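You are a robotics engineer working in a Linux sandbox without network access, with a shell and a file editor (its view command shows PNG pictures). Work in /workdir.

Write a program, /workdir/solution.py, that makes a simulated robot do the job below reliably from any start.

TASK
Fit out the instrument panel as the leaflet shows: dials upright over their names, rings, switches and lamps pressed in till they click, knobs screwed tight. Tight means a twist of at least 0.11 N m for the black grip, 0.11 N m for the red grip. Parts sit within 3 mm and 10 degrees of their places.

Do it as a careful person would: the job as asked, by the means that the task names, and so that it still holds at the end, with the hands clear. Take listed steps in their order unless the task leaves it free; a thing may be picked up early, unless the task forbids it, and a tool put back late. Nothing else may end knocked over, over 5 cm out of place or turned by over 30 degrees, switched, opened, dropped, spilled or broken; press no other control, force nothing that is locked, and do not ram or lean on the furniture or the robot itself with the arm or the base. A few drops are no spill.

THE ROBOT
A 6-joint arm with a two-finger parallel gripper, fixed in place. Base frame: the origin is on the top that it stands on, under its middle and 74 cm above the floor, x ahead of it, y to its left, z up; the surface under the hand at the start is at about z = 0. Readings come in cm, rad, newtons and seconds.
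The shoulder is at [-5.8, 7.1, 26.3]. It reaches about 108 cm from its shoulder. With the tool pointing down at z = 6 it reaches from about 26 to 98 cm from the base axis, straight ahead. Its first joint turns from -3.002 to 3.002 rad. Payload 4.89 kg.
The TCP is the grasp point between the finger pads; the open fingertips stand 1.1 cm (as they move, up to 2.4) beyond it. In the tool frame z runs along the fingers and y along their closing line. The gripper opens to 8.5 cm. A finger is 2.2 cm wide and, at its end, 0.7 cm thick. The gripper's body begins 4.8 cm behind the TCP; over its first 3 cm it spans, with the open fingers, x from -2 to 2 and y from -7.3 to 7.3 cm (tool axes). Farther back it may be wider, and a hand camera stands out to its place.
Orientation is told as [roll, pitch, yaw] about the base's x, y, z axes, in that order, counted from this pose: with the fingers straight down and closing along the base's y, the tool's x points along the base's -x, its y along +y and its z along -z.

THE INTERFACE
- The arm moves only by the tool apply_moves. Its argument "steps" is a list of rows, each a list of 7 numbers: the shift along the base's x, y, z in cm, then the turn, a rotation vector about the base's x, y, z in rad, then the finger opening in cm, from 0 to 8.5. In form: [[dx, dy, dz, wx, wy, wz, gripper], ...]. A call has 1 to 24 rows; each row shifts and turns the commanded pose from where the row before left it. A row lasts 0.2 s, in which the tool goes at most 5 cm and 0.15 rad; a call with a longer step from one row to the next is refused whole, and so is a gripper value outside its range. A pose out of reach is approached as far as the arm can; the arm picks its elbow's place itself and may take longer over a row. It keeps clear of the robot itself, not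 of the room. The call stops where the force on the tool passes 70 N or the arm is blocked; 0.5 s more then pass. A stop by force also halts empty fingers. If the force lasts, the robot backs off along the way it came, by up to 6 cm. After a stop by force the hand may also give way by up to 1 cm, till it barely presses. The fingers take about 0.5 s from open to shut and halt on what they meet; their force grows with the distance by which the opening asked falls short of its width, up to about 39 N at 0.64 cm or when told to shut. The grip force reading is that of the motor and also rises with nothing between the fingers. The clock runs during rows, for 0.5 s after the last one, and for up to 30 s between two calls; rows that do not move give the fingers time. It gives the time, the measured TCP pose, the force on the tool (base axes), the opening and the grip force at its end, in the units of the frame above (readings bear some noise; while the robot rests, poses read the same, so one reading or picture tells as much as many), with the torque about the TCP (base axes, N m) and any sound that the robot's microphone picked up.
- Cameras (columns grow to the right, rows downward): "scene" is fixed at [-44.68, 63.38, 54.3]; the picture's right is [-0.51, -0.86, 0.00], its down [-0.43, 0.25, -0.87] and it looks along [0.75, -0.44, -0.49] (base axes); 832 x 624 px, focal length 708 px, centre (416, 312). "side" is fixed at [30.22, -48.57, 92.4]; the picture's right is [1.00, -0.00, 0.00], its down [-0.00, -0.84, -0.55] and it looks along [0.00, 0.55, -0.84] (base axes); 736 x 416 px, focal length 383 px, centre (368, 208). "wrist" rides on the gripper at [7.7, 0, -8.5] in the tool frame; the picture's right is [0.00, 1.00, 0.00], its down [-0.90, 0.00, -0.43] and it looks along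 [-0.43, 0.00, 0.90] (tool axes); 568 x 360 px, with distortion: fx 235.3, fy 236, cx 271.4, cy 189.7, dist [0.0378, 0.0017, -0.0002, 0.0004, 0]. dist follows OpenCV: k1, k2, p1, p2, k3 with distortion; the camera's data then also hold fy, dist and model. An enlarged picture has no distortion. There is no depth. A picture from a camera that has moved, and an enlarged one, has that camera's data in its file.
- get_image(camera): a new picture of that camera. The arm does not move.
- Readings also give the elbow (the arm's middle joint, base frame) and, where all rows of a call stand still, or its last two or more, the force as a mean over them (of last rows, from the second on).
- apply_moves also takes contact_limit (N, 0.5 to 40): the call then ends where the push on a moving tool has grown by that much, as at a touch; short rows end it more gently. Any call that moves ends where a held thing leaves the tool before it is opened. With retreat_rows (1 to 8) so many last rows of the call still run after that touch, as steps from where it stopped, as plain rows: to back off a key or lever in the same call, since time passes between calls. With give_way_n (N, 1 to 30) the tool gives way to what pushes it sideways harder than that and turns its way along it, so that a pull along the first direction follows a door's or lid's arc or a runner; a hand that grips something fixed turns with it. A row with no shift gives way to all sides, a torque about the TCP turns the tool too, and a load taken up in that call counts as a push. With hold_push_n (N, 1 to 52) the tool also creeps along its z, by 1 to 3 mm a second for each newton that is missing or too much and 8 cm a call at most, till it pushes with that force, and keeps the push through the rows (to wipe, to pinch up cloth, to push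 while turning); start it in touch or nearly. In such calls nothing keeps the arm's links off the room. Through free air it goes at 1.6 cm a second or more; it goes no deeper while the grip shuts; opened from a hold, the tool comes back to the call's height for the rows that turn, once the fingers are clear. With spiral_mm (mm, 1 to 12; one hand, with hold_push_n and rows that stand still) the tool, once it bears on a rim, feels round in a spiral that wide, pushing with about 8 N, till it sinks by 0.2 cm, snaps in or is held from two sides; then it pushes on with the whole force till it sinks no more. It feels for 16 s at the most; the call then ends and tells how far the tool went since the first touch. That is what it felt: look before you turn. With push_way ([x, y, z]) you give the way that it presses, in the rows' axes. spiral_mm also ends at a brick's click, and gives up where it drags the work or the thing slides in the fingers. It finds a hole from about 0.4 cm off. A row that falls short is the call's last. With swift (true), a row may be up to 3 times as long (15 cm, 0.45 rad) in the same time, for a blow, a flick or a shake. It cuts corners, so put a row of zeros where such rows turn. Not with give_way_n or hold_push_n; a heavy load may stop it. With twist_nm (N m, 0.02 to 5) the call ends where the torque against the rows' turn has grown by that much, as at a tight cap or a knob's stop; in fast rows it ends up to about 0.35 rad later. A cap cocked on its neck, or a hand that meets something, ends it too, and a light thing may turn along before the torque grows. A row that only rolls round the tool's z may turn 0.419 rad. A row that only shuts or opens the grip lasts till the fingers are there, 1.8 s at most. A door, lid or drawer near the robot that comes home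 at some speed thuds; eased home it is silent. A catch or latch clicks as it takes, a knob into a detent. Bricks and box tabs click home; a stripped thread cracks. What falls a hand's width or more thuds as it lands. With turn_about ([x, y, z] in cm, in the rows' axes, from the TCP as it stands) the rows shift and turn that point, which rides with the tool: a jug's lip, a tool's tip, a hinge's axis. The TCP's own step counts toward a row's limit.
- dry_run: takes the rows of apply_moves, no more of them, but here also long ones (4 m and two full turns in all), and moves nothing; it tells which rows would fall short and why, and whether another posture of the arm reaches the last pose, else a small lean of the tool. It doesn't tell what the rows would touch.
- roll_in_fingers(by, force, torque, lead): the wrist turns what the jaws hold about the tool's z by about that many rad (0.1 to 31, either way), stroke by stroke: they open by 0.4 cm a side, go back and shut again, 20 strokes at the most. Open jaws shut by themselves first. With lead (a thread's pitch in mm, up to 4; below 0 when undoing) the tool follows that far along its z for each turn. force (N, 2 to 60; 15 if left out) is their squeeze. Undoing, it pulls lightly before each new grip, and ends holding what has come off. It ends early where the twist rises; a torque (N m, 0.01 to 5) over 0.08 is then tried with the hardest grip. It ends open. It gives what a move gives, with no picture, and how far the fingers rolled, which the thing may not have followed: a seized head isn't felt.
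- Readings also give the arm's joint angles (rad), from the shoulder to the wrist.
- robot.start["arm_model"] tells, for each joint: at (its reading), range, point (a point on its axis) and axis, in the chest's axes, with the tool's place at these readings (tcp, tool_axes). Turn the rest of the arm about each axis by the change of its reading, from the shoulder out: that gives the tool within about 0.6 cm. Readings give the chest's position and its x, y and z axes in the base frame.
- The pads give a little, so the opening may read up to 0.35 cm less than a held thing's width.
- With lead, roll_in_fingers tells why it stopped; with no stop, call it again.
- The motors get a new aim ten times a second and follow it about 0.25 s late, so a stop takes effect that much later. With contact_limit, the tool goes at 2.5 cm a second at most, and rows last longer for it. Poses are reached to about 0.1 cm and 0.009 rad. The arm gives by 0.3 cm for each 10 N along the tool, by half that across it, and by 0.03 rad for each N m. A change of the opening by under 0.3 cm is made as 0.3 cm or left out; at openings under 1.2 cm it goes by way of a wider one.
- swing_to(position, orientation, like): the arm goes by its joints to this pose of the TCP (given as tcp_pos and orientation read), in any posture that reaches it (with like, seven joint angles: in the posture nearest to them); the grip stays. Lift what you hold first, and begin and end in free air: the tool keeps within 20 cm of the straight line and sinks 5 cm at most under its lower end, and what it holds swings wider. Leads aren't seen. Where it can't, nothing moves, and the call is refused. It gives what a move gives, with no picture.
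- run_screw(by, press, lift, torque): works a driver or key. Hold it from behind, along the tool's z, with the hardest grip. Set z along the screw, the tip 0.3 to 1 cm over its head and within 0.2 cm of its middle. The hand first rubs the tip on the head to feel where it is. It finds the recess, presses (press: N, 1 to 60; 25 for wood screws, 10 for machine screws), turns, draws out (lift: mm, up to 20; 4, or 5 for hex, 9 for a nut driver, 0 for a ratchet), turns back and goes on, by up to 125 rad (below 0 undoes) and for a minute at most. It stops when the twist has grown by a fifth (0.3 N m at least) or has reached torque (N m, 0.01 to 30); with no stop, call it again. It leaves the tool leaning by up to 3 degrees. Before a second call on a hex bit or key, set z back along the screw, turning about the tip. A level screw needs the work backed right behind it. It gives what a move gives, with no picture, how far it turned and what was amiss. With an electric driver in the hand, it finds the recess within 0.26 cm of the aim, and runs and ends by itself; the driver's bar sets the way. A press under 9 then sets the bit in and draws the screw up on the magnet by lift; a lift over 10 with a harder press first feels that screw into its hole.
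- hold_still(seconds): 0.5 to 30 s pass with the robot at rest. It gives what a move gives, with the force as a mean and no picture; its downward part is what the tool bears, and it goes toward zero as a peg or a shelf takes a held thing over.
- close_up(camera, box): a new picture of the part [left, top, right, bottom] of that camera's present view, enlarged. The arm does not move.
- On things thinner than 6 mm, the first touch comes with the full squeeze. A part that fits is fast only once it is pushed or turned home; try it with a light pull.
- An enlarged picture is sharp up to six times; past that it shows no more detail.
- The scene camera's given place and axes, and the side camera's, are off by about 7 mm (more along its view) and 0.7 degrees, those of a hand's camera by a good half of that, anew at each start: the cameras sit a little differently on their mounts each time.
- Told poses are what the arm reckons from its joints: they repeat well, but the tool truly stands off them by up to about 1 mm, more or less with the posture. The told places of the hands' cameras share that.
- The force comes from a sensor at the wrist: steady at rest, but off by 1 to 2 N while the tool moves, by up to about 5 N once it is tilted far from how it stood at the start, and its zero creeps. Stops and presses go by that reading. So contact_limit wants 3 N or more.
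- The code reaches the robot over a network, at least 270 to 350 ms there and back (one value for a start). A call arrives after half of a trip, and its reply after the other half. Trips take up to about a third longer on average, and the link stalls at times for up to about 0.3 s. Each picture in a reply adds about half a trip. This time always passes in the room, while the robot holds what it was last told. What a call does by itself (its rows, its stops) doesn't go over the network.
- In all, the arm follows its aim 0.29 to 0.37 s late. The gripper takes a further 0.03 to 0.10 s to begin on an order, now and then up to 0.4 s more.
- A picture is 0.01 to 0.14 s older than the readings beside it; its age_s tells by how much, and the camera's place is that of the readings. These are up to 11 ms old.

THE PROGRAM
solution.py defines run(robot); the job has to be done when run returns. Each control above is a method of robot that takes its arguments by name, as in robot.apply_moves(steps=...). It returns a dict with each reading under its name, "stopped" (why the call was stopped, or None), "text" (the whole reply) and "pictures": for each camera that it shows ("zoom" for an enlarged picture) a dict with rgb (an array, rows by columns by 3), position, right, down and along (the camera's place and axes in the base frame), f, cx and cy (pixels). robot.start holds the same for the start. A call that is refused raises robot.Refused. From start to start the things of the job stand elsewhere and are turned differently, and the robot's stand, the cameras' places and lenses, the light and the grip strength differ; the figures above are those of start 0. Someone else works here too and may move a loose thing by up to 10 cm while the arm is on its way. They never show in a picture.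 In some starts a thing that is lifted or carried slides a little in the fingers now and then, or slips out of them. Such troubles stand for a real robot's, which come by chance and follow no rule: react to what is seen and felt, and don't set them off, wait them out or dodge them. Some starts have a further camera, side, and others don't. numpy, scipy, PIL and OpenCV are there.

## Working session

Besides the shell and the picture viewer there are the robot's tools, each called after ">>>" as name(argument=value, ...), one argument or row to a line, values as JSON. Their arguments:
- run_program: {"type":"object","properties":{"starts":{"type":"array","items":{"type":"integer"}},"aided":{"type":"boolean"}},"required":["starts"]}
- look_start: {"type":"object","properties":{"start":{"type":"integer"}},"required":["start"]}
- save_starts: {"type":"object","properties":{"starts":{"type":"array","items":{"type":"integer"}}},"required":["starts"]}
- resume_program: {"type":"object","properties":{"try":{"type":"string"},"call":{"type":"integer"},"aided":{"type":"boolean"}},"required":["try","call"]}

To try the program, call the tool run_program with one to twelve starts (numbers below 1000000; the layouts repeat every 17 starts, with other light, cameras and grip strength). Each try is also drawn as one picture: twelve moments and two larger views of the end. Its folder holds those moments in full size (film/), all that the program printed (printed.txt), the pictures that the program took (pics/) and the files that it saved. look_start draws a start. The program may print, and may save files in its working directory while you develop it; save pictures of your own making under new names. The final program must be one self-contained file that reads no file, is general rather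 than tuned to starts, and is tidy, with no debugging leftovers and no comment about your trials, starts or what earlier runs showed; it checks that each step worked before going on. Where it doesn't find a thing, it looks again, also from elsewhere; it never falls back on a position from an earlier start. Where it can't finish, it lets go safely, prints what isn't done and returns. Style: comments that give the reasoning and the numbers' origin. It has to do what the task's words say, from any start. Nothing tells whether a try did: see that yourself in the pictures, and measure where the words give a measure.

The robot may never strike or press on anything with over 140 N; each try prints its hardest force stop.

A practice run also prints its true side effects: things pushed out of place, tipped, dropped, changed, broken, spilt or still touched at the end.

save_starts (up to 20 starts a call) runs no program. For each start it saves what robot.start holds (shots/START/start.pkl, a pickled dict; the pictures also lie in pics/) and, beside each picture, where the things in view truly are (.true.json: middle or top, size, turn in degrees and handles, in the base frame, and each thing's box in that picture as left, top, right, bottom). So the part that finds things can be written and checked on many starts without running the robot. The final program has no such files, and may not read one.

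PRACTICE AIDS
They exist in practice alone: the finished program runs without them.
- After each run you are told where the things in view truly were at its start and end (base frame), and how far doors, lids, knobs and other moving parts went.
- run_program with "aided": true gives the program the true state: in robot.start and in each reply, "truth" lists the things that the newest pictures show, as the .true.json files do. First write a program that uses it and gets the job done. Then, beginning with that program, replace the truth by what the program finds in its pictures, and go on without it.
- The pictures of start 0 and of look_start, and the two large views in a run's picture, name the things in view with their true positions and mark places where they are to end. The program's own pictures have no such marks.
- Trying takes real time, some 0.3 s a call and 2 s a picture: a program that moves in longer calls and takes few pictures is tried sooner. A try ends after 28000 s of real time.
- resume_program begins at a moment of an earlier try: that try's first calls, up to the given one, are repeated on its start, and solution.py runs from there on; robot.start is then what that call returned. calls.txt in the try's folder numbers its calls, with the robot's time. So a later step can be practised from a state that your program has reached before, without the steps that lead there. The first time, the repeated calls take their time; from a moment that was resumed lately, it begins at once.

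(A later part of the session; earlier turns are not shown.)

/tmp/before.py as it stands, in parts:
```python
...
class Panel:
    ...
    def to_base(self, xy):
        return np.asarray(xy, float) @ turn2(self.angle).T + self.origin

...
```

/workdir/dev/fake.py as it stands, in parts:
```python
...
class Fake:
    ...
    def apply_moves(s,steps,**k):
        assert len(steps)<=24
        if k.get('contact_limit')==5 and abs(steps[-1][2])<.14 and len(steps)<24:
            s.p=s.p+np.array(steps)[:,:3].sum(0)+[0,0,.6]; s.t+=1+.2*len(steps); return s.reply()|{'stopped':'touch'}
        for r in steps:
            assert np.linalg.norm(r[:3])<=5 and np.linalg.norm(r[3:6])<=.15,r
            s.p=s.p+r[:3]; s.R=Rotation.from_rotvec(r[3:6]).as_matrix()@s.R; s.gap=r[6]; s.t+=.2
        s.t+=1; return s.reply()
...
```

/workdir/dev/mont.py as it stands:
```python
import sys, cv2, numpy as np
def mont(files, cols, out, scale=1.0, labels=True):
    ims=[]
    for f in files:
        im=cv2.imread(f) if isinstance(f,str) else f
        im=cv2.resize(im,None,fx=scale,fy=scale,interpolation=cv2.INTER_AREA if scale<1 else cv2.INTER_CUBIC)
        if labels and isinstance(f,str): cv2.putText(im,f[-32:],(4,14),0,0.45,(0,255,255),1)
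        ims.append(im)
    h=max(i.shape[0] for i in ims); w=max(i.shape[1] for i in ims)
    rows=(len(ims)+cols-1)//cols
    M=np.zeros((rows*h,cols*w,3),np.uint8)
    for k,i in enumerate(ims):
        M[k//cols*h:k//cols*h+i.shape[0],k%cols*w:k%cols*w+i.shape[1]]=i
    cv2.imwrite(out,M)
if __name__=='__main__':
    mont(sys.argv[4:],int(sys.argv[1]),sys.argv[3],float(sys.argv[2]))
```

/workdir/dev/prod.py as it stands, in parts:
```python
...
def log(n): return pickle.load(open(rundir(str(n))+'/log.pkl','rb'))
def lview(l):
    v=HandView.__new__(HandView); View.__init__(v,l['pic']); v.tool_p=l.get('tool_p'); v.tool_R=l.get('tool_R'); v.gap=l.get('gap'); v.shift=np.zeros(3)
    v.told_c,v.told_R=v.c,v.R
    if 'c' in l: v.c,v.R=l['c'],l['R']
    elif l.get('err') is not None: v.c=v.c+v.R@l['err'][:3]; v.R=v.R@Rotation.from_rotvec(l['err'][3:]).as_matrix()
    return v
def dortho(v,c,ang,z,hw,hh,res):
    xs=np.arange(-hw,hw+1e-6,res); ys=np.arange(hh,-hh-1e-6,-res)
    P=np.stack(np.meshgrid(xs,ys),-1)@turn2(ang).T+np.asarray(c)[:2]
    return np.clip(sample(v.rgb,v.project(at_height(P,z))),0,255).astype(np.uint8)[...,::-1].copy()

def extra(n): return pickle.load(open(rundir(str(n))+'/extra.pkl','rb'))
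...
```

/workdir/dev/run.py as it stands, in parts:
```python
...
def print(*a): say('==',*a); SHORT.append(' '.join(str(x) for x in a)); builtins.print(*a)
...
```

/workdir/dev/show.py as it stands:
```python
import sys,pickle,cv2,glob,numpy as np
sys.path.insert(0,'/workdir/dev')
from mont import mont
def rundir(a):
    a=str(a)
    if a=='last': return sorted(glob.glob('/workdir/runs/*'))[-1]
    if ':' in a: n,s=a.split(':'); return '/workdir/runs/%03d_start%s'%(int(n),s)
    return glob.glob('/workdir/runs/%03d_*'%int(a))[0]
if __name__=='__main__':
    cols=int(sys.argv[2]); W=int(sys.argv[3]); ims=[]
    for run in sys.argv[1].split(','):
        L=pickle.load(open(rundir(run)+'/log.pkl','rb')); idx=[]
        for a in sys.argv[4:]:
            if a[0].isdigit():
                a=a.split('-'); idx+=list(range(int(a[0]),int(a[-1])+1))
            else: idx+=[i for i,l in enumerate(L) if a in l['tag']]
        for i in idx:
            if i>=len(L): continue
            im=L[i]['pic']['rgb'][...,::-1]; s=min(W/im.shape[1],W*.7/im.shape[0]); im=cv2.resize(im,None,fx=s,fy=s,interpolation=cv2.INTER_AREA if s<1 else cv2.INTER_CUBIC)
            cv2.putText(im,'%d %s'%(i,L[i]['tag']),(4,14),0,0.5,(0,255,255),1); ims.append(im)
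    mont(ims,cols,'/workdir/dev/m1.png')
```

```bash
cd /workdir && cat src/40_parts.py; cat dev/slides.py | head -40; cat dev/held.py | head -30
```

```text
# ---------------------------------------------------------------------------------------------
# The parts, and how to find them in a picture
# ---------------------------------------------------------------------------------------------

def turned(profile):
    """Points on a body of revolution, from (radius, height) pairs."""
    return np.concatenate([at_height(r * unit(np.arange(24) * np.pi / 12), z) for r, z in profile])


def slab(profile, half_y):
    """Corners of an upright plate, from (half width along x, height) pairs."""
    return np.array([(sx * x, sy * half_y, z) for x, z in profile for sx in (-1, 1) for sy in (-1, 1)])


# The parts' shapes where they stand at first, measured from pictures; heights from the bench.
# Toggles, lenses and the key stand in racks 2 cm high, with their stems sunk in them.
GAUGE_FACE, RING_TOP, RACK_TOP = 3.27, 1.4, 2.0
SHAPES = {
    "gauge": turned([(2.05, 0.0), (2.4, 2.1), (2.4, 3.4)]),
    "ring": turned([(2.77, 0.0), (2.77, 1.2), (2.59, RING_TOP)]),
    "toggle": slab([(0.85, RACK_TOP), (0.85, 2.9)], 1.2),
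    "lens": turned([(0.87, 2.3), (0.87, 2.9), (0.8, 3.23), (0.62, 3.51), (0.33, 3.7)]),
    "key": slab([(0.5, RACK_TOP), (1.2, 2.7), (1.2, 3.9), (0.5, 4.6)], 0.3),
    "knob": turned([(1.3, 0.0), (1.3, 1.3), (1.05, 1.65), (0.55, 1.87)]),
}
# The whole parts, as convex pieces: first the one that is gripped, then collar, lever and stem.
PIECES = {kind: [shape] for kind, shape in SHAPES.items()}
PIECES["gauge"] = [turned([(2.4, 2.1), (2.4, 3.4)]), turned([(2.05, 0.0), (2.05, 2.1)])]
PIECES["toggle"] += [turned([(0.2, 2.9), (0.2, 4.6)]), slab([(0.6, 0.6), (0.6, RACK_TOP)], 0.9)]
PIECES["lens"] += [turned([(0.95, RACK_TOP), (0.95, 2.3)]), turned([(0.6, 0.8), (0.6, RACK_TOP)])]
PIECES["key"] += [slab([(0.1, 0.6), (0.35, 1.0), (0.35, RACK_TOP)], 0.1)]
MIDDLES = {kind: np.array([0.0, 0.0, (shape[:, 2].min() + shape[:, 2].max()) / 2]) for kind, shape in SHAPES.items()}
GAUGES = [name + " gauge" for name in DIAL_SEATS]
COLOURED = ["toggle", "red lens", "green lens", "red knob", "black knob", "starter key"]
# The score over which a fit counts: about half way between those of the parts and of their look-alikes.
SURE = {"gauge": 0.64, "ring": 0.23, "toggle": 0.5, "lens": 0.6, "key": 0.6, "knob": 0.66}


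class Part:
    """An upright part; `z` tells how much higher it stands than where it is at first."""
    fallen = endwise = False

    def __init__(self, name, xy, angle=0.0, score=0.0, z=0.0):
        self.name, self.xy, self.angle, self.score = name, np.array(xy, float), float(angle), float(score)
        self.kind, self.z = name.split()[-1], z
        self.middle, self.R = at_height(self.xy, z) + MIDDLES[self.kind], turn3(self.angle)
        self.across = int(self.kind == "key")       # its own axis along which the jaws close, unless it is round

    def placed(self, points):
        return (points - MIDDLES[self.kind]) @ self.R.T + self.middle

    @property
    def points(self):
        return self.placed(SHAPES[self.kind])

    @cached_property
    def body(self):
        return self.placed(np.concatenate(PIECES[self.kind]))

    @property
    def foot(self):
        return self.body[:, 2].min()

    @property
    def radius(self):
        return np.linalg.norm(self.body[:, :2] - self.xy, axis=1).max()

    @property
    def width(self):
        return np.ptp(SHAPES[self.kind][:, self.across])

    @property
    def solid(self):
        return post(self.xy, self.radius, 0.0, self.body[:, 2].max())


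def summits(score, floor, apart):
    """Indices of the local maxima over `floor`, highest first."""
    top = cv2.dilate(score, np.ones((2 * apart + 1,) * 2, np.uint8))
    found = np.argwhere((score >= top) & (score > floor))
    return [tuple(index) for index in found[np.argsort(-score[tuple(found.T)])]]


# --- Dials: their faces are matched against drawings, in polar coordinates -------------------

FACE_RADII, FACE_ANGLES = np.arange(0.2, 2.36, 0.1), np.arange(120) * np.pi / 60
FACE_POINTS = FACE_RADII[:, None, None] * unit(FACE_ANGLES)
FACE_BLUR = 0.11


def draw_face(name):
    """A dial's face at 50 px a cm, upright, y growing with the rows; sizes measured from pictures."""
    black, white = (30, 30, 30), (215, 212, 200)
    image = np.full((261, 261, 3), black, np.uint8)

    def fill(points, colour):
        cv2.fillPoly(image, [np.round((np.array(points) * 50 + 130) * 16).astype(np.int32)], colour, cv2.LINE_AA, 4)

    def band(inner, outer, first, last, colour):
        around = unit(np.radians(90 - np.linspace(first, last, 60)))    # degrees clockwise from up
        fill(np.r_[inner * around, outer * around[::-1]], colour)

    def bar(half, y, thick, colour):
        fill([(-half, y - thick / 2), (half, y - thick / 2), (half, y + thick / 2), (-half, y + thick / 2)], colour)

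    ink, needle = white, None
    if name == "horizon":
        band(0, 2.23, -90, 90, (65, 135, 195))
        band(0, 2.23, 90, 270, (120, 68, 38))
        for half, y, thick in ((2.23, 0, 0.07), (0.33, 0.4, 0.04), (0.5, 0.8, 0.04), (0.33, -0.4, 0.04)):
            bar(half, y, thick, white)
        bar(1.1, -0.04, 0.12, (220, 140, 30))
    elif name == "altitude":
        ink, needle = black, 0
        band(0, 2.23, -180, 180, white)
        for tick in range(0, 360, 18):
            band(1.47, 1.97, tick - 1.2, tick + 1.2, black)
    else:
        colour, span, ticks, needle = {"fuel": ((220, 175, 30), 81, 5, 35), "speed": ((45, 155, 70), 135, 11, -50),
                                       "engine": ((205, 45, 40), 135, 11, 55)}[name]
        band(1.5, 1.92, -span, span, colour)
        for tick in np.linspace(-span, span, ticks):
            band(1.45, 1.95, tick - 1.3, tick + 1.3, white)
    if needle is not None:
        fill(np.array([(0, 1.6), (0.13, 0), (0, -0.35), (-0.13, 0)]) @ turn2(-np.radians(needle)).T, ink)
        band(0, 0.2, -180, 180, (120, 120, 120))
    # Once blurred, the name is a bar about half ink; longer names are set smaller.
    behind = image[80, 130].astype(float)
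    bar(0.9, -0.97, 1.95 / len(name) + 0.02, tuple((behind + 0.45 * (np.array(ink) - behind)).tolist()))
    return image


def face_spectrum(polar, rim):
    """Brightness and two colour differences, the latter counted double, without their means and
    scaled to length one (so that glare and shade drop out); then the spectrum round the circle,
    for the radii within `rim`."""
    within = FACE_RADII < rim
    r, g, b = np.moveaxis(polar[..., within, :, :], -1, 0)
    values = np.stack([(r + g + b) / 3, r - g, g - b], -3)
    values = (values - values.mean((-1, -2), keepdims=True)) * np.sqrt(FACE_RADII[within])[:, None]
    values /= np.sqrt((values ** 2).sum((-1, -2, -3), keepdims=True)) + 1e-6
    return np.fft.rfft(values, axis=-1)


FACES = np.array([sample(cv2.GaussianBlur(draw_face(name).astype(np.float32), (0, 0), 50 * FACE_BLUR),
                         FACE_POINTS * 50 + 130) for name in DIAL_SEATS])


def fit_gauge(view, xy, z=0.0, rim=2.4, reach=0.7):
    """The dial that best matches the picture near xy; its score is a correlation, up to 1."""
    image = plan_view(view, xy, 3.4, 0.05, z + GAUGE_FACE, FACE_BLUR)
    faces, shift = face_spectrum(FACES, rim), np.zeros(2)
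    for step in reach / np.array([2.0, 5.0, 15.0]):
        shifts = level_grid(shift, 2 * step, step).reshape(-1, 2)
        seen = face_spectrum(sample(image, (shifts[:, None, None] + FACE_POINTS + 3.4) / 0.05), rim)
        match = np.fft.irfft(np.einsum("scrk,fcrk->sfk", seen, faces.conj()), axis=-1)
        index, face, turn = np.unravel_index(match.argmax(), match.shape)
        shift = shifts[index]
    before, top, after = match[index, face].take([turn - 1, turn, turn + 1], mode="wrap")
    turn += 0.5 * (before - after) / (before - 2 * top + after - 1e-9)
    return Part(GAUGES[face], xy + shift, turn * FACE_ANGLES[1], top, z)


# --- Rings: chrome mirrors its surroundings, so only the direction of its edges is reliable --

def roundness(field, step, inner, outer):
    """How well the edges in a band round each point run along circles about it, from -1 to 1."""
    x, y = np.moveaxis(level_grid((0, 0), outer, step), -1, 0)
    band = (np.hypot(x, y) >= inner) & (np.hypot(x, y) <= outer)
    kernel = (unit(2 * np.arctan2(y, x)) * band[..., None] / band.sum()).astype(np.float32)
    return sum(cv2.filter2D(field[..., k], -1, kernel[..., k], borderType=cv2.BORDER_CONSTANT) for k in (0, 1))


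# Its circles as (radius, height, weight), measured from pictures: the two edges of the flat top, the
# lip, the inner and the outer foot; and the middle of the top, where there is no edge.
RING_CIRCLES = np.array([(2.61, RING_TOP, 1), (2.24, RING_TOP, 1), (2.11, 1.28, 1), (2.45, 0, 1), (2.77, 0, 1),
                         (2.43, RING_TOP, -1.5)])


def fit_ring(view, xy, z=0.0, reach=1.2):
    """The ring near xy, by those of its circles that are in sight; the score tells how round they are."""
    image = plan_view(view, xy, 4.6, 0.04, z + RING_TOP, 0.05)
    angles = np.arange(72) * np.pi / 36
    dy, dx = np.gradient(np.log(image.mean(-1) + 12))
    slopes = np.dstack([dx, dy]).astype(np.float32)
    radii, heights, weights = np.repeat(RING_CIRCLES, len(angles), axis=0).T
    normals = np.tile(unit(angles), (len(RING_CIRCLES), 1))
    points = view.on_level(view.project(at_height(xy + radii[:, None] * normals, z + heights)), z + RING_TOP) - xy
    shown = (heights > 0) | (abs(np.linalg.norm(points, axis=1) - 2.42) > 0.4) & (
        (np.linalg.norm(points, axis=1) < 2.42) == (radii < 2.6))
    points, normals, weights = points[shown], normals[shown], weights[shown]
    shift = np.zeros(2)
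    for step, count in ((0.05, round(reach / 0.05)), (0.0125, 4)):
        shifts = level_grid(shift, count * step, step).reshape(-1, 2)
        values = sample(slopes, (shifts[:, None] + points + 4.6) / 0.04)
        across, along = (values * normals).sum(-1), (values * normals[:, ::-1] * [1, -1]).sum(-1)
        shift = shifts[((np.sqrt(abs(across)) - np.sqrt(abs(along))) @ weights).argmax()]
    band = shift + np.arange(2.0, 2.81, 0.05)[:, None, None] * unit(angles)
    radial = (sample(edge_field(image, 0.04, 0.5), (band + 4.6) / 0.04) * unit(2 * angles)).sum(-1)
    # The worst third of the way round counts as much as the whole, so that an arc is no ring.
    thirds = np.convolve(np.tile(radial.mean(0), 2), np.ones(24) / 24, "valid")
    return Part("bezel ring", xy + shift, 0.0, (thirds.min() + thirds.mean()) / 2, z)


# --- Plain-coloured parts: their outline is fitted to where their colour ends ----------------

def tint(name, colours):
    """How strongly colours (with the bench's as 1, 1, 1) are those of a part; its usual
    surroundings, bench or wood, lie about 1 lower."""
    r, g, b = np.moveaxis(np.log(colours + 0.06), -1, 0)
    if name.startswith("red"):
        return (r - g - 0.7 * np.maximum(g - b, 0)) / 0.8
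    if name.startswith("green"):
        return (g - np.maximum(r, b)) / 0.6
    if name == "blue":
        return (b - r) / 0.7
    if name == "starter key":
        return np.minimum((r - g) / 0.24, (g - b) / 0.37)
    return -np.maximum(np.maximum(r, g), b) / 0.9


def outline(view, points, count=48):
    """Evenly spread pixels on the outline of a convex body, and the outward normals there."""
    hull = cv2.convexHull(view.project(points).astype(np.float32))[:, 0].astype(float)
    sides = np.roll(hull, -1, 0) - hull
    ends = np.cumsum(np.linalg.norm(sides, axis=1))
    along = (np.arange(count) + 0.5) * ends[-1] / count
    side = np.searchsorted(ends, along)
    ways = sides[side] / np.linalg.norm(sides[side], axis=1, keepdims=True)
    return hull[side] + sides[side] - ways * (ends[side] - along)[:, None], ways[:, ::-1] * [1, -1]


def fit_outline(view, part, white, reach=0.7, turns=(0.0,)):
    """Shifts and turns a part till its colour is inside the outline and not outside."""
    feature = tint(part.name, view.smooth / white).astype(np.float32)
    pixel = pixel_size(view, part.middle)
    for step, widths, spread in ((reach / 4, (0.2, 0.35), turns), (reach / 12, (0.08, 0.16), (-0.1, 0, 0.1)),
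                                 (reach / 36, (0.04, 0.08, 0.16), (-0.06, -0.03, 0, 0.03, 0.06))):
        places = level_grid(part.xy, 4 * step, step).reshape(-1, 2)
        shifts = view.project(at_height(places, part.middle[2])) - view.project(part.middle)
        widths = np.maximum(np.array(widths) / pixel, np.arange(len(widths)) * 0.6 + 1.2)[:, None, None]
        trials = []
        for turn in spread if part.kind in ("toggle", "key") else (0.0,):
            uv, normals = outline(view, Part(part.name, part.xy, part.angle + turn, z=part.z).points)
            inside, outside = (sample(feature, shifts[:, None, None] + uv + side * widths * normals)
                               for side in (-1, 1))
            scores = np.tanh(1.5 * (inside - outside)).mean((1, 2))
            trials.append(Part(part.name, places[scores.argmax()], part.angle + turn, scores.max(), part.z))
        part = max(trials, key=lambda trial: trial.score)
    if inner_tint(view, part, white) < (1.3 if part.kind == "key" else 0.55):
        part.score = 0.0
    return part


def inner_tint(view, part, white):
    """The tint within a part's outline.  The key's is 1.65 to 2.5, that of wood 0.9 and more in shade."""
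    uv, _ = outline(view, part.points)
    inward = np.array([0.2, 0.45, 0.7])[:, None, None] * (uv.mean(0) - uv)
    return np.median(tint(part.name, view.sample(uv + inward) / white))


def on_rack(view, part, white):
    """Whether there is wood round a part: a fifth redder than the bench, and a third less blue."""
    uv, normals = outline(view, part.points)
    r, g, b = np.log(view.sample(uv + normals * 0.35 / pixel_size(view, part.middle)) / white + 0.06).T
    return np.mean((r - g > 0.11) & (r - g < 0.4) & (g - b > 0.18)) > 0.3


# --- All parts in a picture ------------------------------------------------------------------

def apart(view, part, others):
    """Whether a part's place in the picture is not already taken by one of the others."""
    here = tuple(view.project(part.middle).tolist())
    return all(cv2.pointPolygonTest(outline(view, other.points)[0].astype(np.float32), here, False) < 0
               and np.linalg.norm(other.xy - part.xy) > 0.7 * (other.radius + part.radius) for other in others)


def find_parts(view, white, names, usable, angle):
    """The loose parts of these names in a picture.  `usable` tells which 3D points the picture shows on
    the open bench; toggles and the key, which look alike from two sides, get the turn nearest `angle`."""
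    rays = view.rays(level_grid(view.size / 2, view.size / 2, 20.0).reshape(-1, 2))
    ground = view.c[:2] + rays[:, :2] * (view.c[2] / np.maximum(-rays[:, 2], 0.55))[:, None]
    centre, half, step = (ground.min(0) + ground.max(0)) / 2, np.ptp(ground, axis=0) / 2 + 2, 0.125
    grid = level_grid(centre, half, step)

    def places(score, floor, z):
        xy = np.array([grid[index] for index in summits(score, floor, 8)]).reshape(-1, 2)
        return xy[usable(at_height(xy, z))][:14] if len(xy) else xy

    found = []

    def keep(trials):
        for part in sorted(trials, key=lambda part: -part.score):
            if part.name in names and part.score > SURE[part.kind] and apart(view, part, found):
                found.append(part)

    field = edge_field(plan_view(view, centre, half, step, GAUGE_FACE, 0.12), step, 0.8)
    score = np.maximum(roundness(field, step, 1.4, 2.5), roundness(field, step, 2.05, 2.55))
    keep(fit_gauge(view, xy) for xy in places(score, 0.15, GAUGE_FACE))
    trials = []
    for name in COLOURED:
        model = Part(name, centre, angle)
        z, blur = model.middle[2], 0.6 * model.radius / step
        feature = tint(name, plan_view(view, centre, half, step, z, 0.12) / white).astype(np.float32)
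        score = cv2.GaussianBlur(feature, (0, 0), blur) - cv2.GaussianBlur(feature, (0, 0), 2 * blur)
        for xy in places(score, 0.1, z):
            if apart(view, Part(name, xy), found):
                part = fit_outline(view, Part(name, xy, angle), white, turns=np.arange(-6, 6) * np.pi / 12)
                if ((part.kind != "toggle" or on_rack(view, part, white))
                        and (part.kind != "key" or inner_tint(view, part, white) > 1.7)):
                    trials.append(part)
    keep(trials)
    field = edge_field(plan_view(view, centre, half, step, RING_TOP, 0.12), step, 0.4)
    keep(fit_ring(view, xy) for xy in places(roundness(field, step, 2.0, 2.8), 0.2, RING_TOP))
    return found
# slides of held parts by the truth: consecutive pictures with a part in the jaws
from prod import *
import os
for d in sorted(glob.glob('/workdir/runs/%03d_*'%int(sys.argv[1]))):
    L=pickle.load(open(d+'/log.pkl','rb')); prev=None; out=[]
    for i,l in enumerate(L):
        if not l.get('truth') or 'gap' not in l: continue
        t=min(l['truth'],key=lambda t:np.linalg.norm(np.array(t['centre'])-l['tool_p']))
        v=np.array(t['centre'])-l['tool_p']; R=l['tool_R']; h=np.arctan2(-R[0,1],R[1,1])
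        k=t['name'].split()[-1]; k='knob' if k=='grip' else k
        if np.linalg.norm(v)<4.5 and abs(l['gap']-HANDLING[k].width)<.3:
            cur=(t['name'],np.r_[turn2(-h)@v[:2],v[2]],np.radians(t['yaw'])-h,t.get('tilt'),i)
            if prev and prev[0]==cur[0] and prev[4]==i-1:
                dd=cur[1]-prev[1]; da=np.degrees(wrap(cur[2]-prev[2]))
                if abs(dd).max()>.2 or abs(da)>2.5 or cur[3]>2: out.append('%d %s %s turn %.0f tilt %s'%(i,cur[0],dd.round(2),da,cur[3]))
            prev=cur
    print(os.path.basename(d),out)
# truth of the part nearest the TCP, in the level heading frame, for each logged picture
from prod import *
L=log(sys.argv[1]); a,b=(map(int,sys.argv[2].split('-')) if len(sys.argv)>2 else (0,len(L)))
for i,l in enumerate(L):
    if not a<=i<=b or not l.get('truth'): continue
    t=min(l['truth'],key=lambda t:np.linalg.norm(np.array(t['centre'])-l['tool_p']))
    d=np.array(t['centre'])-l['tool_p']; R=l['tool_R']; h=np.arctan2(-R[0,1],R[1,1])
    if np.linalg.norm(d)<5.5: print(i,l['tag'],l['t'],t['name'],(turn2(-h)@d[:2]).round(2),round(d[2],2),'yaw',round(np.degrees(wrap(np.radians(t['yaw'])-h)),1),'tilt',t.get('tilt'),'gap',l['gap'])
```

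```bash
cd /workdir && python3 dev/show.py 47:10211 4 420 68-73 103-106 134 135; grep -n "seen bezel ring \[-0.06 -0.21\]" -B6 -A12 runs/047_start10211/trace.txt | cut -c1-220
```

```text
369-   [pic 105 look]
370-   [pic 106 close_look]
371-==   seen bezel ring [-0.2   0.36] 0.0 0.15
372-#428 apply g/follow t 1501.5 p [43.25, 87.56, 11.85] o [0.002, 0.201, -2.609] F [-0.5, -0.8, 0.7] T [0.1, -0.08, -0.01] gap 8.48 0.0 
373-   [pic 107 look]
374-   [pic 108 close_look]
375:==   seen bezel ring [-0.06 -0.21] 0.0 0.24
376-#431 apply g/grip t 1505.2 p [43.53, 87.11, 11.85] o [0.0, 0.201, -2.609] F [-0.42, -0.4, 0.77] T [0.08, -0.04, 0.0] gap 6.88 0.0 
377-#432 apply g/grip t 1510.9 p [43.58, 87.15, 6.32] o [0.0, 0.201, -2.609] F [0.0, 0.0, 0.9] T [0.0, 0.01, -0.02] gap 6.88 0.0 {'contact_limit': 7}
378-#433 apply g/grip t 1514.5 p [43.58, 87.14, 4.0] o [0.004, 0.199, -2.609] F [-0.7, -0.5, 2.3] T [-0.06, -0.05, -0.04] gap 6.92 0.3 {'contact_limit': 7}
379-    >> stopped in row 13: the force on the tool changed by as much as was asked
380-#434 apply g/jaws t 1516.1 p [43.59, 87.15, 4.01] o [0.002, 0.201, -2.609] F [-0.76, -0.49, 2.03] T [0.01, -0.12, -0.03] gap 6.92 0.1 
381-#435 apply g/back_out t 1517.9 p [43.54, 87.14, 11.77] o [0.0, 0.201, -2.609] F [-0.57, -0.69, 1.05] T [0.03, -0.03, -0.03] gap 6.88 0.1 
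382-==   grip False lean 0.2 posture 1 gap 6.88
383-#438 apply g/follow t 1521.2 p [43.55, 87.14, 11.76] o [0.0, 0.201, -2.609] F [-0.1, -0.3, 0.6] T [0.04, -0.02, -0.02] gap 8.48 0.0 
384-   [pic 109 look]
385-   [pic 110 close_look]
386-==   seen bezel ring [ 0.   -0.01] 0.0 0.20
387-#442 apply g/follow t 1525.8 p [43.51, 80.26, 22.97] o [0.004, 0.002, -3.133] F [-0.4, -0.2, 0.3] T [0.04, -0.07, -0.02] gap 8.48 0.1 
```

View /workdir/dev/m1.png

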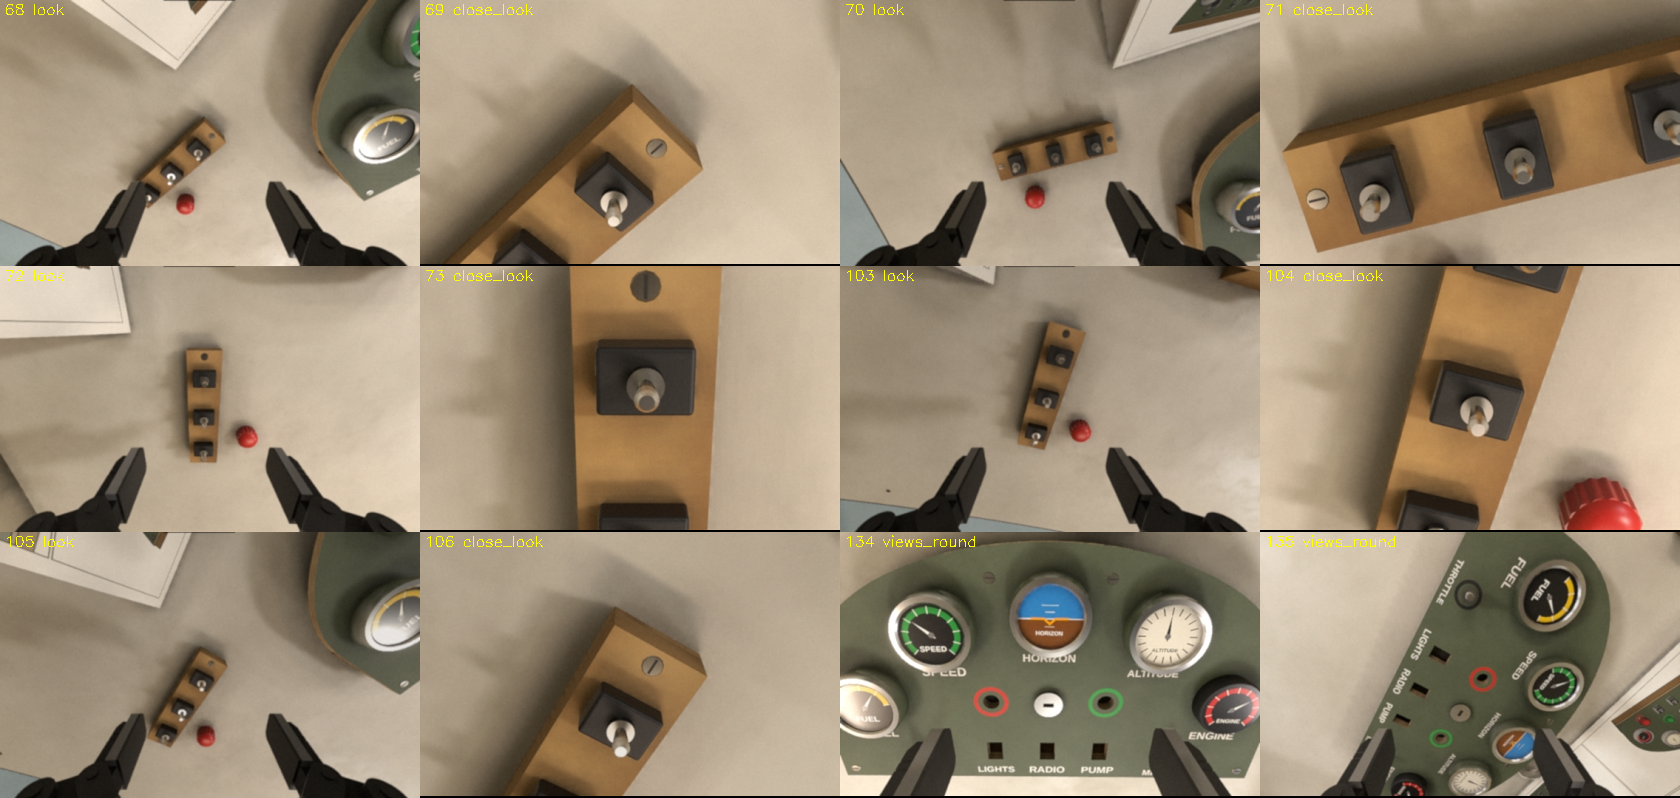

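```bash
cd /workdir && cat dev/prod.py | head -40; ls runs | grep -E "^0(35|46)_" | tr '\n' ' '
```

```text
import sys,glob,pickle
sys.path.insert(0,'/workdir/dev')
for _f in sorted(glob.glob('/workdir/src/*.py')): exec(compile(open(_f).read(),_f,'exec'))
from mont import mont
from show import rundir
def log(n): return pickle.load(open(rundir(str(n))+'/log.pkl','rb'))
def lview(l):
    v=HandView.__new__(HandView); View.__init__(v,l['pic']); v.tool_p=l.get('tool_p'); v.tool_R=l.get('tool_R'); v.gap=l.get('gap'); v.shift=np.zeros(3)
    v.told_c,v.told_R=v.c,v.R
    if 'c' in l: v.c,v.R=l['c'],l['R']
    elif l.get('err') is not None: v.c=v.c+v.R@l['err'][:3]; v.R=v.R@Rotation.from_rotvec(l['err'][3:]).as_matrix()
    return v
def dortho(v,c,ang,z,hw,hh,res):
    xs=np.arange(-hw,hw+1e-6,res); ys=np.arange(hh,-hh-1e-6,-res)
    P=np.stack(np.meshgrid(xs,ys),-1)@turn2(ang).T+np.asarray(c)[:2]
    return np.clip(sample(v.rgb,v.project(at_height(P,z))),0,255).astype(np.uint8)[...,::-1].copy()

def extra(n): return pickle.load(open(rundir(str(n))+'/extra.pkl','rb'))
def white_of(L): return np.median([bench_colour(l['pic']['rgb'][::4,::4].astype(float)) for l in L if l['tag']=='look_around'],axis=0)
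def draw_part(im,v,p,col=(0,255,255),rise=0):
    uv,_=outline(v,p.points+[0,0,rise],40)
    for q in uv: cv2.circle(im,tuple(np.round(q*16).astype(int).tolist()),12,col,-1,cv2.LINE_AA,4)
035_start7004 035_start7005 035_start7006 035_start7007 035_start7008 035_start7009 035_start7010 035_start7011 035_start7012 035_start7013 046_start10200 046_start10201 046_start10202 046_start10203 046_start10206 046_start10210 046_start10211 046_start10215 046_start10216 046_start10227 046_start10228 046_start10244 
```

```bash
cd /workdir && cat > dev/leaf.py <<'E'
from prod import *
ims=[]
for r in ['35:%d'%s for s in range(7004,7014)]+['46:%d'%s for s in (10200,10201,10202,10203,10206,10210,10211,10215)]:
    L=log(r); o,a=extra(r)['panel']; P=Panel(o,a); v=lview(L[0])
    im=dortho(v,P.to_base((0,14)),a,0.0,30,12,0.14)
    for y in (14,16,18,20): cv2.line(im,(0,int((26-y)/0.14)),(50,int((26-y)/0.14)),(0,0,255),1); cv2.line(im,(190,int((26-y)/0.14)),(240,int((26-y)/0.14)),(0,0,255),1)
    cv2.putText(im,'%s L%d'%(r,int(r[3:])%17),(4,14),0,0.5,(0,255,255),1); ims.append(im)
mont(ims,4,'/workdir/dev/m1.png')
E
cd dev && python3 leaf.py
```

```text
(no output)
```

View /workdir/dev/m1.png

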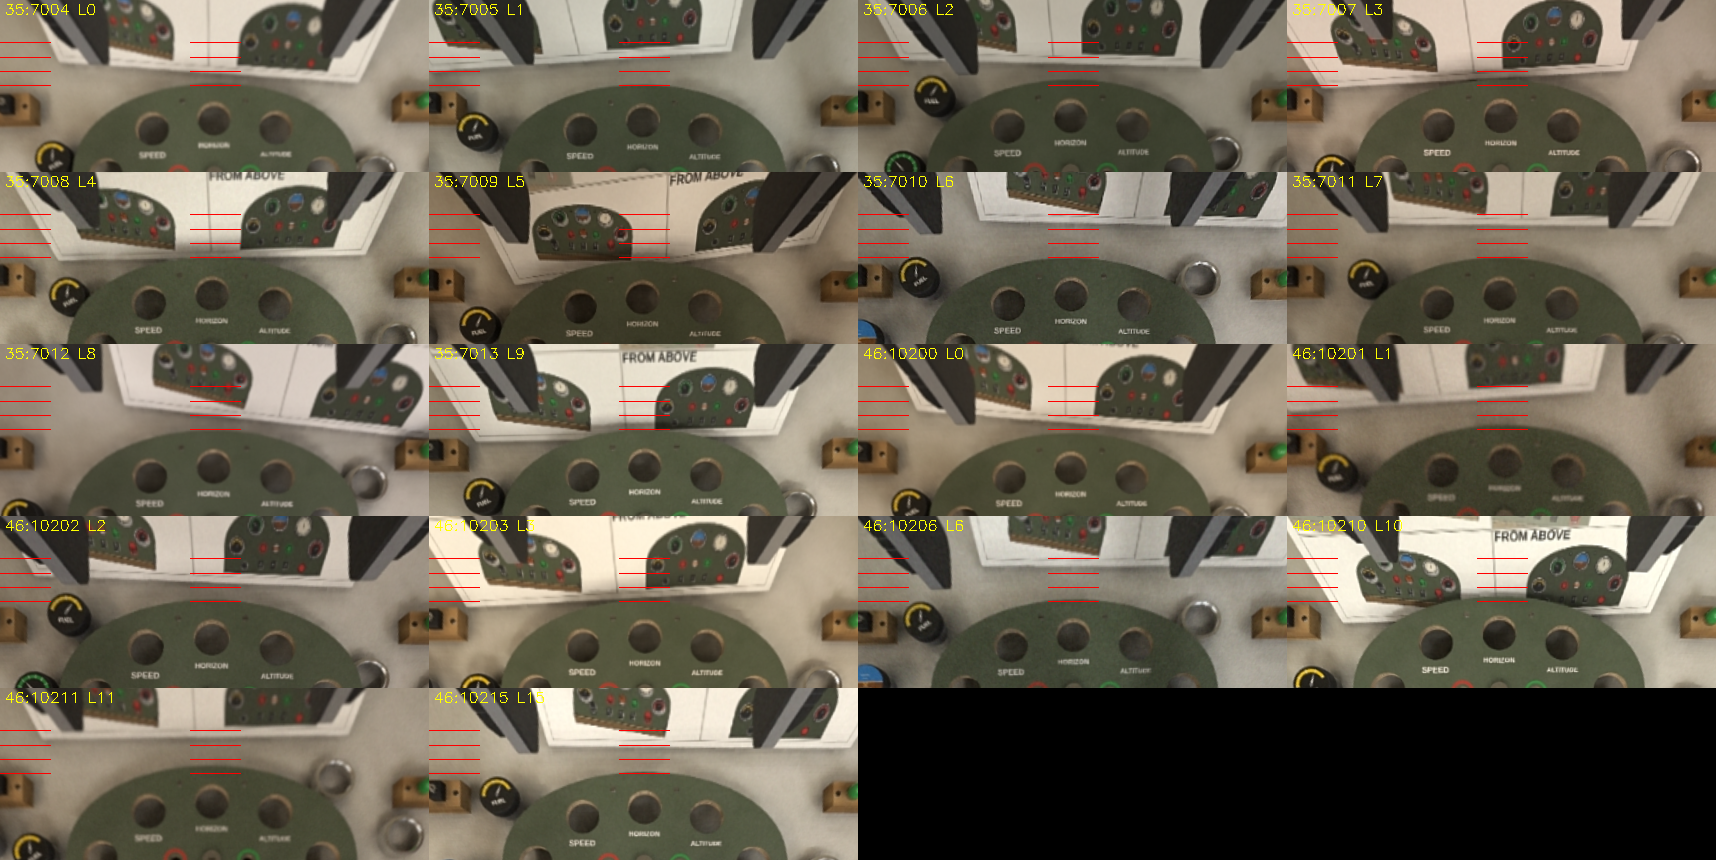

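```bash
cd /workdir && grep -nE " 63[3-9]\.[0-9] s" runs/047_start10211/calls.txt; cat > solution.py <<'E'
def show(tag,r):
    t=[(x['centre'],x['tilt']) for x in r.get('truth',[]) if x['name']=='bezel ring' and abs(x['centre'][1]-42)<5]
    print(tag,r['time_s'],r['tcp_pos'],r['contact_force'],r['finger_gap'],r['gripper_force'],r['stopped'],t)
def run(robot):
    show('start',robot.start)
    for g in (6.5,6.15,5.8,5.45,5.1,4.5):
        r=robot.apply_moves(steps=[[0,0,0,0,0,0,g]]); show(g,r)
        if r['stopped']: break
    show('up',robot.apply_moves(steps=[[0,0,0.5,0,0,0,g]]*6))
    show('pic',robot.get_image(camera='wrist')|{k:r[k] for k in ('time_s','tcp_pos','contact_force','finger_gap','gripper_force','stopped')})
E
```

```text
351:351 633.8 s apply_moves
352:352 635.1 s apply_moves
353:353 636.5 s apply_moves
354:354 637.6 s apply_moves
355:355 639.4 s apply_moves
```

>>> resume_program(
  try="047_start10211",
  call=353,
  aided=true,
)

```text
start 10211: the program ran to its end; ended at 649 s after 8 calls; force stops 0; side effects: ip bezel2 is still touched; picture: runs/048_start10211/film.png
truly, at the start (base frame, cm): fuel gauge middle [34.7, 72.8, 1.7], turned -50.0 degrees; speed gauge middle [16.9, 64.7, 1.7], turned -116.0 degrees; horizon gauge middle [36.5, 80.2, 1.7], turned -93.0 degrees; altitude gauge middle [21.8, 95.1, 1.7], turned -29.0 degrees; engine gauge middle [18.7, 78.0, 1.7], turned -92.0 degrees; starter key middle [43.5, 18.0, 2.6], turned -90.0 degrees; bezel ring middle [15.7, 32.9, 0.8], turned -57.0 degrees; bezel ring middle [25.1, 21.5, 0.8], turned -60.0 degrees; bezel ring middle [35.3, 3.1, 0.8], turned -85.0 degrees; bezel ring middle [45.1, 33.6, 0.8], turned -117.0 degrees; bezel ring middle [37.6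, 24.4, 0.8], turned -83.0 degrees; toggle middle [43.5, 86.5, 2.6], turned -90.0 degrees; toggle middle [43.5, 82.0, 2.6], turned -90.0 degrees; toggle middle [43.5, 77.5, 2.6], turned -90.0 degrees; red lens middle [43.5, 13.5, 2.4], turned -90.0 degrees; green lens middle [43.5, 22.5, 2.4], turned -90.0 degrees
truly, at the end (base frame, cm): fuel gauge middle [33.7, 63.7, 3.5], turned -90.0 degrees; speed gauge middle [39.5, 57.8, 3.5], turned -89.0 degrees; horizon gauge middle [40.7, 50.1, 3.5], turned -90.0 degrees; altitude gauge middle [39.5, 42.2, 3.5], turned -165.0 degrees; engine gauge middle [33.8, 36.3, 3.5], turned -91.0 degrees; starter key middle [43.5, 18.0, 2.6], turned -90.0 degrees; bezel ring middle [39.5, 57.8, 4.8], turned -8.0 degrees; bezel ring middle [25.1, 21.5, 0.8], turned -60.0 degrees; bezel ring middle [40.4, 42.2, 8.6], turned 115.0 degrees; bezel ring middle [40.7, 50.0, 4.8], turned -72.0 degrees; bezel ring middle [33.7, 63.7, 4.8], turned -83.0 degrees; toggle middle [43.5, 86.5, 2.6], turned -90.0 degrees; toggle middle [43.5, 82.0, 2.6], turned -90.0 degrees; toggle middle [43.5, 77.5, 2.6], turned -90.0 degrees; red lens middle [43.5, 13.5, 2.4], turned -90.0 degrees; green lens middle [43.5, 22.5, 2.4], turned -90.0 degrees
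start 636.5 [40.64, 42.22, 6.9] [-0.4, -0.7, 0.7] 6.88 0.1 None [([40.5, 42.3, 5.6], 18)]
6.5 638.3 [40.64, 42.22, 6.9] [-0.5, -0.8, 0.8] 6.48 0.0 None [([40.5, 42.3, 5.6], 18)]
6.15 640.0 [40.64, 42.22, 6.9] [-0.4, -0.7, 0.8] 6.2 0.1 None [([40.5, 42.3, 5.6], 18)]
5.8 641.2 [40.64, 42.22, 6.9] [-0.5, -0.5, 0.6] 5.8 0.0 None [([40.5, 42.3, 5.6], 18)]
5.45 643.0 [40.64, 42.22, 6.9] [-0.3, -0.4, 0.6] 5.56 1.8 None [([40.4, 42.2, 5.7], 19)]
5.1 644.4 [40.64, 42.22, 6.89] [-0.7, -0.6, 0.8] 5.56 28.9 None [([40.4, 42.2, 5.6], 19)]
4.5 646.1 [40.64, 42.22, 6.9] [-0.8, -0.3, 1.0] 5.56 46.6 None [([40.4, 42.2, 5.6], 19)]
up 648.3 [40.61, 42.21, 9.9] [-0.3, -0.4, 0.5] 5.56 46.5 None [([40.4, 42.2, 8.7], 19)]
pic 646.1 [40.64, 42.22, 6.9] [-0.8, -0.3, 1.0] 5.56 46.6 None [([40.4, 42.2, 8.6], 19)]
```

```bash
cd /workdir && for f in runs/0[2-4]*/trace.txt; do grep -B1 "passed its limit" $f | grep -v "^--" | paste - - | awk -v f=$f '{s=$0; sub(/.*limit at /,"",s); sub(/ N.*/,"",s); g=$0; sub(/.* gap /,"",g); split(g,a," "); print substr(f,6,14), $1,$2,$3, s" N", "gap",a[1]}'; done; echo; grep -h "g/jaws" runs/046*/trace.txt | awk '$NF>20' | sed 's/.* F \[\([^]]*\)\].* gap \([0-9.]*\).*/\1 \2/' | tr -d , | awk '{f=sqrt($1*$1+$2*$2+$3*$3); k=int($4+0.5); n[k]++; if(f>m[k])m[k]=f} END{for(k in n) print k,n[k],m[k]}'
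```

```text
032_start6005/ >> heard: snap 164 N gap >>
034_start7/tra #1344 apply g/jaws 78 N gap 1.8
037_start0/tra >> hardest press 83 N gap >>
038_start0/tra #705 apply g/jaws 70 N gap 2.81
038_start0/tra #706 apply g/grip 70 N gap 1.8
047_start10211 #55 apply g/jaws 70 N gap 5.88

1 11 2.01172
2 55 3.49044
3 32 2.70263
5 88 3.1878
6 40 4.04804
```

```bash
cd /workdir && grep -B7 -A2 "passed its limit" runs/032_start6005/trace.txt runs/037_start0/trace.txt runs/034_start7/trace.txt runs/038_start0/trace.txt | cut -c1-250 | sed 's/^runs.//; s/.trace.txt//'
```

```text
032_start6005-    >> stopped in row 15: the force on the tool changed by as much as was asked
032_start6005-==   shove from z 7.51
032_start6005-#274 apply g/insert t 495.1 p [40.72, 9.99, 7.46] o [0.007, -0.002, 0.785] F [-0.12, 0.44, 8.11] T [-0.03, 0.04, 0.02] gap 5.52 43.6 {'hold_push_n': 10, 'push_way': [0, 0, -1]}
032_start6005-==   spiral from z 7.46
032_start6005-#275 apply g/insert t 500.1 p [40.18, 10.47, 7.98] o [0.0, -0.002, 0.78] F [-1.19, 0.81, 8.63] T [-0.28, -0.49, -0.01] gap 1.23 3.6 {'hold_push_n': 10, 'push_way': [0, 0, -1], 'spiral_mm': 5}
032_start6005-    >> the tool went since the first touch: [-0.49, 0.46, 0.5]
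032_start6005-    >> heard: snap
032_start6005:    >> stopped in row 5: the force on the tool passed its limit at 164 N (the readings are from after the stop); the commanded pose is now the measured one
032_start6005-#276 apply g/ease t 501.5 p [40.48, 10.31, 7.67] o [-0.021, 0.0, 0.778] F [0.2, 0.6, 0.0] T [-0.07, -0.02, 0.0] gap 0.0 39.7 
032_start6005-#277 apply g/caught t 503.5 p [40.26, 10.56, 7.67] o [0.0, -0.005, 0.778] F [-0.41, 0.69, -0.15] T [-0.13, -0.09, 0.0] gap 0.0 39.2 
--
037_start0-    >> stopped in row 8: the force on the tool changed by as much as was asked
037_start0-==   shove from z 8.50
037_start0-#564 apply g/insert t 1135.9 p [25.49, 14.94, 8.37] o [0.0, -0.913, 2.358] F [3.44, -0.19, 8.42] T [-2.08, -2.12, 2.04] gap 2.4 34.9 {'hold_push_n': 10, 'push_way': [0, 0, -1]}
037_start0-    >> hardest press of base, trunk or arm so far: 77 N
037_start0-==   spiral from z 8.37
037_start0-#565 apply g/insert t 1147.3 p [25.57, 14.85, 8.33] o [0.002, -0.9, 2.356] F [4.05, 0.14, 10.59] T [0.09, 0.0, 0.07] gap 2.4 34.9 {'hold_push_n': 10, 'push_way': [0, 0, -1], 'spiral_mm': 5}
037_start0-    >> hardest press of base, trunk or arm so far: 77 N
037_start0:    >> stopped in row 5: the force on the tool passed its limit at 83 N (the readings are from after the stop); the commanded pose is now the measured one
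037_start0-#566 apply g/ease t 1148.7 p [25.55, 14.89, 8.57] o [0.002, -0.908, 2.355] F [2.1, -1.2, 2.5] T [-0.06, -0.02, 0.16] gap 2.4 35.2 
037_start0-    >> hardest press of base, trunk or arm so far: 77 N
--
034_start7-#1338 apply g/grip t 2863.5 p [49.07, 6.08, 12.0] o [-0.007, -0.649, 0.0] F [0.57, 1.49, -1.22] T [-0.14, -0.08, -0.11] gap 3.04 0.1 
034_start7-#1339 apply g/grip t 2869.2 p [49.05, 6.07, 6.5] o [-0.007, -0.649, 0.0] F [0.8, 1.3, -0.8] T [-0.16, -0.01, -0.12] gap 3.04 0.0 {'contact_limit': 7}
034_start7-#1340 apply g/grip t 2873.3 p [49.03, 6.07, 2.88] o [-0.007, -0.649, 0.0] F [0.3, 1.7, -0.9] T [-0.19, -0.06, -0.14] gap 3.04 0.0 {'contact_limit': 7}
034_start7-#1341 apply g/settle t 2874.7 p [49.1, 6.02, 2.8] o [-0.007, -0.648, 0.0] F [-2.9, 1.8, 0.6] T [-0.15, 0.02, -0.14] gap 3.04 0.1 
034_start7-#1342 apply g/settle t 2876.0 p [49.11, 5.99, 2.77] o [-0.007, -0.646, -0.002] F [-2.8, 2.4, 3.7] T [-0.13, 0.4, -0.21] gap 3.04 0.0 
034_start7-#1343 apply g/settle t 2877.3 p [49.15, 5.9, 2.82] o [-0.009, -0.646, -0.005] F [-4.8, 4.3, -1.1] T [-0.29, -0.16, -0.4] gap 3.04 0.1 
034_start7-#1344 apply g/jaws t 2879.2 p [49.03, 5.91, 2.83] o [0.0, -0.625, 0.002] F [-4.99, 2.48, 4.75] T [-0.17, 0.1, -0.11] gap 1.8 40.5 
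034_start7:    >> stopped in row 3: the force on the tool passed its limit at 78 N (the readings are from after the stop); the commanded pose is now the measured one
034_start7-#1345 apply g/grip t 2881.2 p [49.13, 5.98, 4.74] o [0.002, -0.644, -0.011] F [1.2, 1.2, -1.5] T [-0.14, -0.01, -0.11] gap 1.8 39.7 
034_start7-#1346 apply g/back_out t 2882.9 p [49.11, 5.9, 12.05] o [0.002, -0.644, -0.009] F [0.78, 1.65, -1.91] T [-0.2, -0.09, -0.16] gap 1.8 40.2 
--
038_start0-==   endwise (np.float64(2.98), array([-0.61,  0.46,  1.25]), 0.0)
038_start0-#700 apply g/grip t 1407.1 p [34.91, 6.81, 12.98] o [0.003, -0.004, 0.925] F [-0.48, -0.45, -0.02] T [0.05, -0.02, 0.06] gap 4.27 0.0 
038_start0-#701 apply g/grip t 1412.8 p [34.95, 6.85, 7.5] o [0.003, -0.004, 0.925] F [0.0, -0.5, 0.2] T [0.06, 0.0, 0.07] gap 4.27 0.0 {'contact_limit': 7}
038_start0-#702 apply g/settle t 1414.2 p [34.95, 6.85, 7.5] o [0.003, -0.004, 0.925] F [-0.05, -0.56, 0.09] T [0.1, -0.04, 0.06] gap 4.27 0.0 
038_start0-#703 apply g/settle t 1415.6 p [34.98, 6.69, 7.5] o [0.003, -0.004, 0.925] F [-0.3, -0.3, 0.2] T [0.04, -0.04, 0.07] gap 4.27 0.1 
038_start0-#704 apply g/settle t 1417.0 p [34.98, 6.69, 7.5] o [0.003, -0.004, 0.925] F [-0.3, -0.4, 0.3] T [0.05, -0.03, 0.06] gap 4.27 0.1 
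038_start0-#705 apply g/jaws t 1418.1 p [35.02, 6.68, 7.64] o [0.002, -0.004, 0.927] F [-1.16, -0.03, 4.05] T [0.07, 0.06, 0.06] gap 2.81 27.6 
038_start0:    >> stopped in row 1: the force on the tool passed its limit at 70 N (the readings are from after the stop); the commanded pose is now the measured one
038_start0-#706 apply g/grip t 1419.6 p [35.06, 6.7, 8.19] o [0.002, -0.004, 0.925] F [-3.2, 0.9, 11.4] T [0.02, -0.01, 0.04] gap 1.8 3.9 
038_start0:    >> stopped in row 4: the force on the tool passed its limit at 70 N (the readings are from after the stop); the commanded pose is now the measured one
038_start0-#707 apply g/back_out t 1421.4 p [35.03, 6.67, 12.61] o [-0.002, -0.004, 0.925] F [-0.57, 0.1, -0.74] T [-0.07, 0.01, 0.06] gap 1.8 5.3 
038_start0-==   !! grip it was lost in lifting
```

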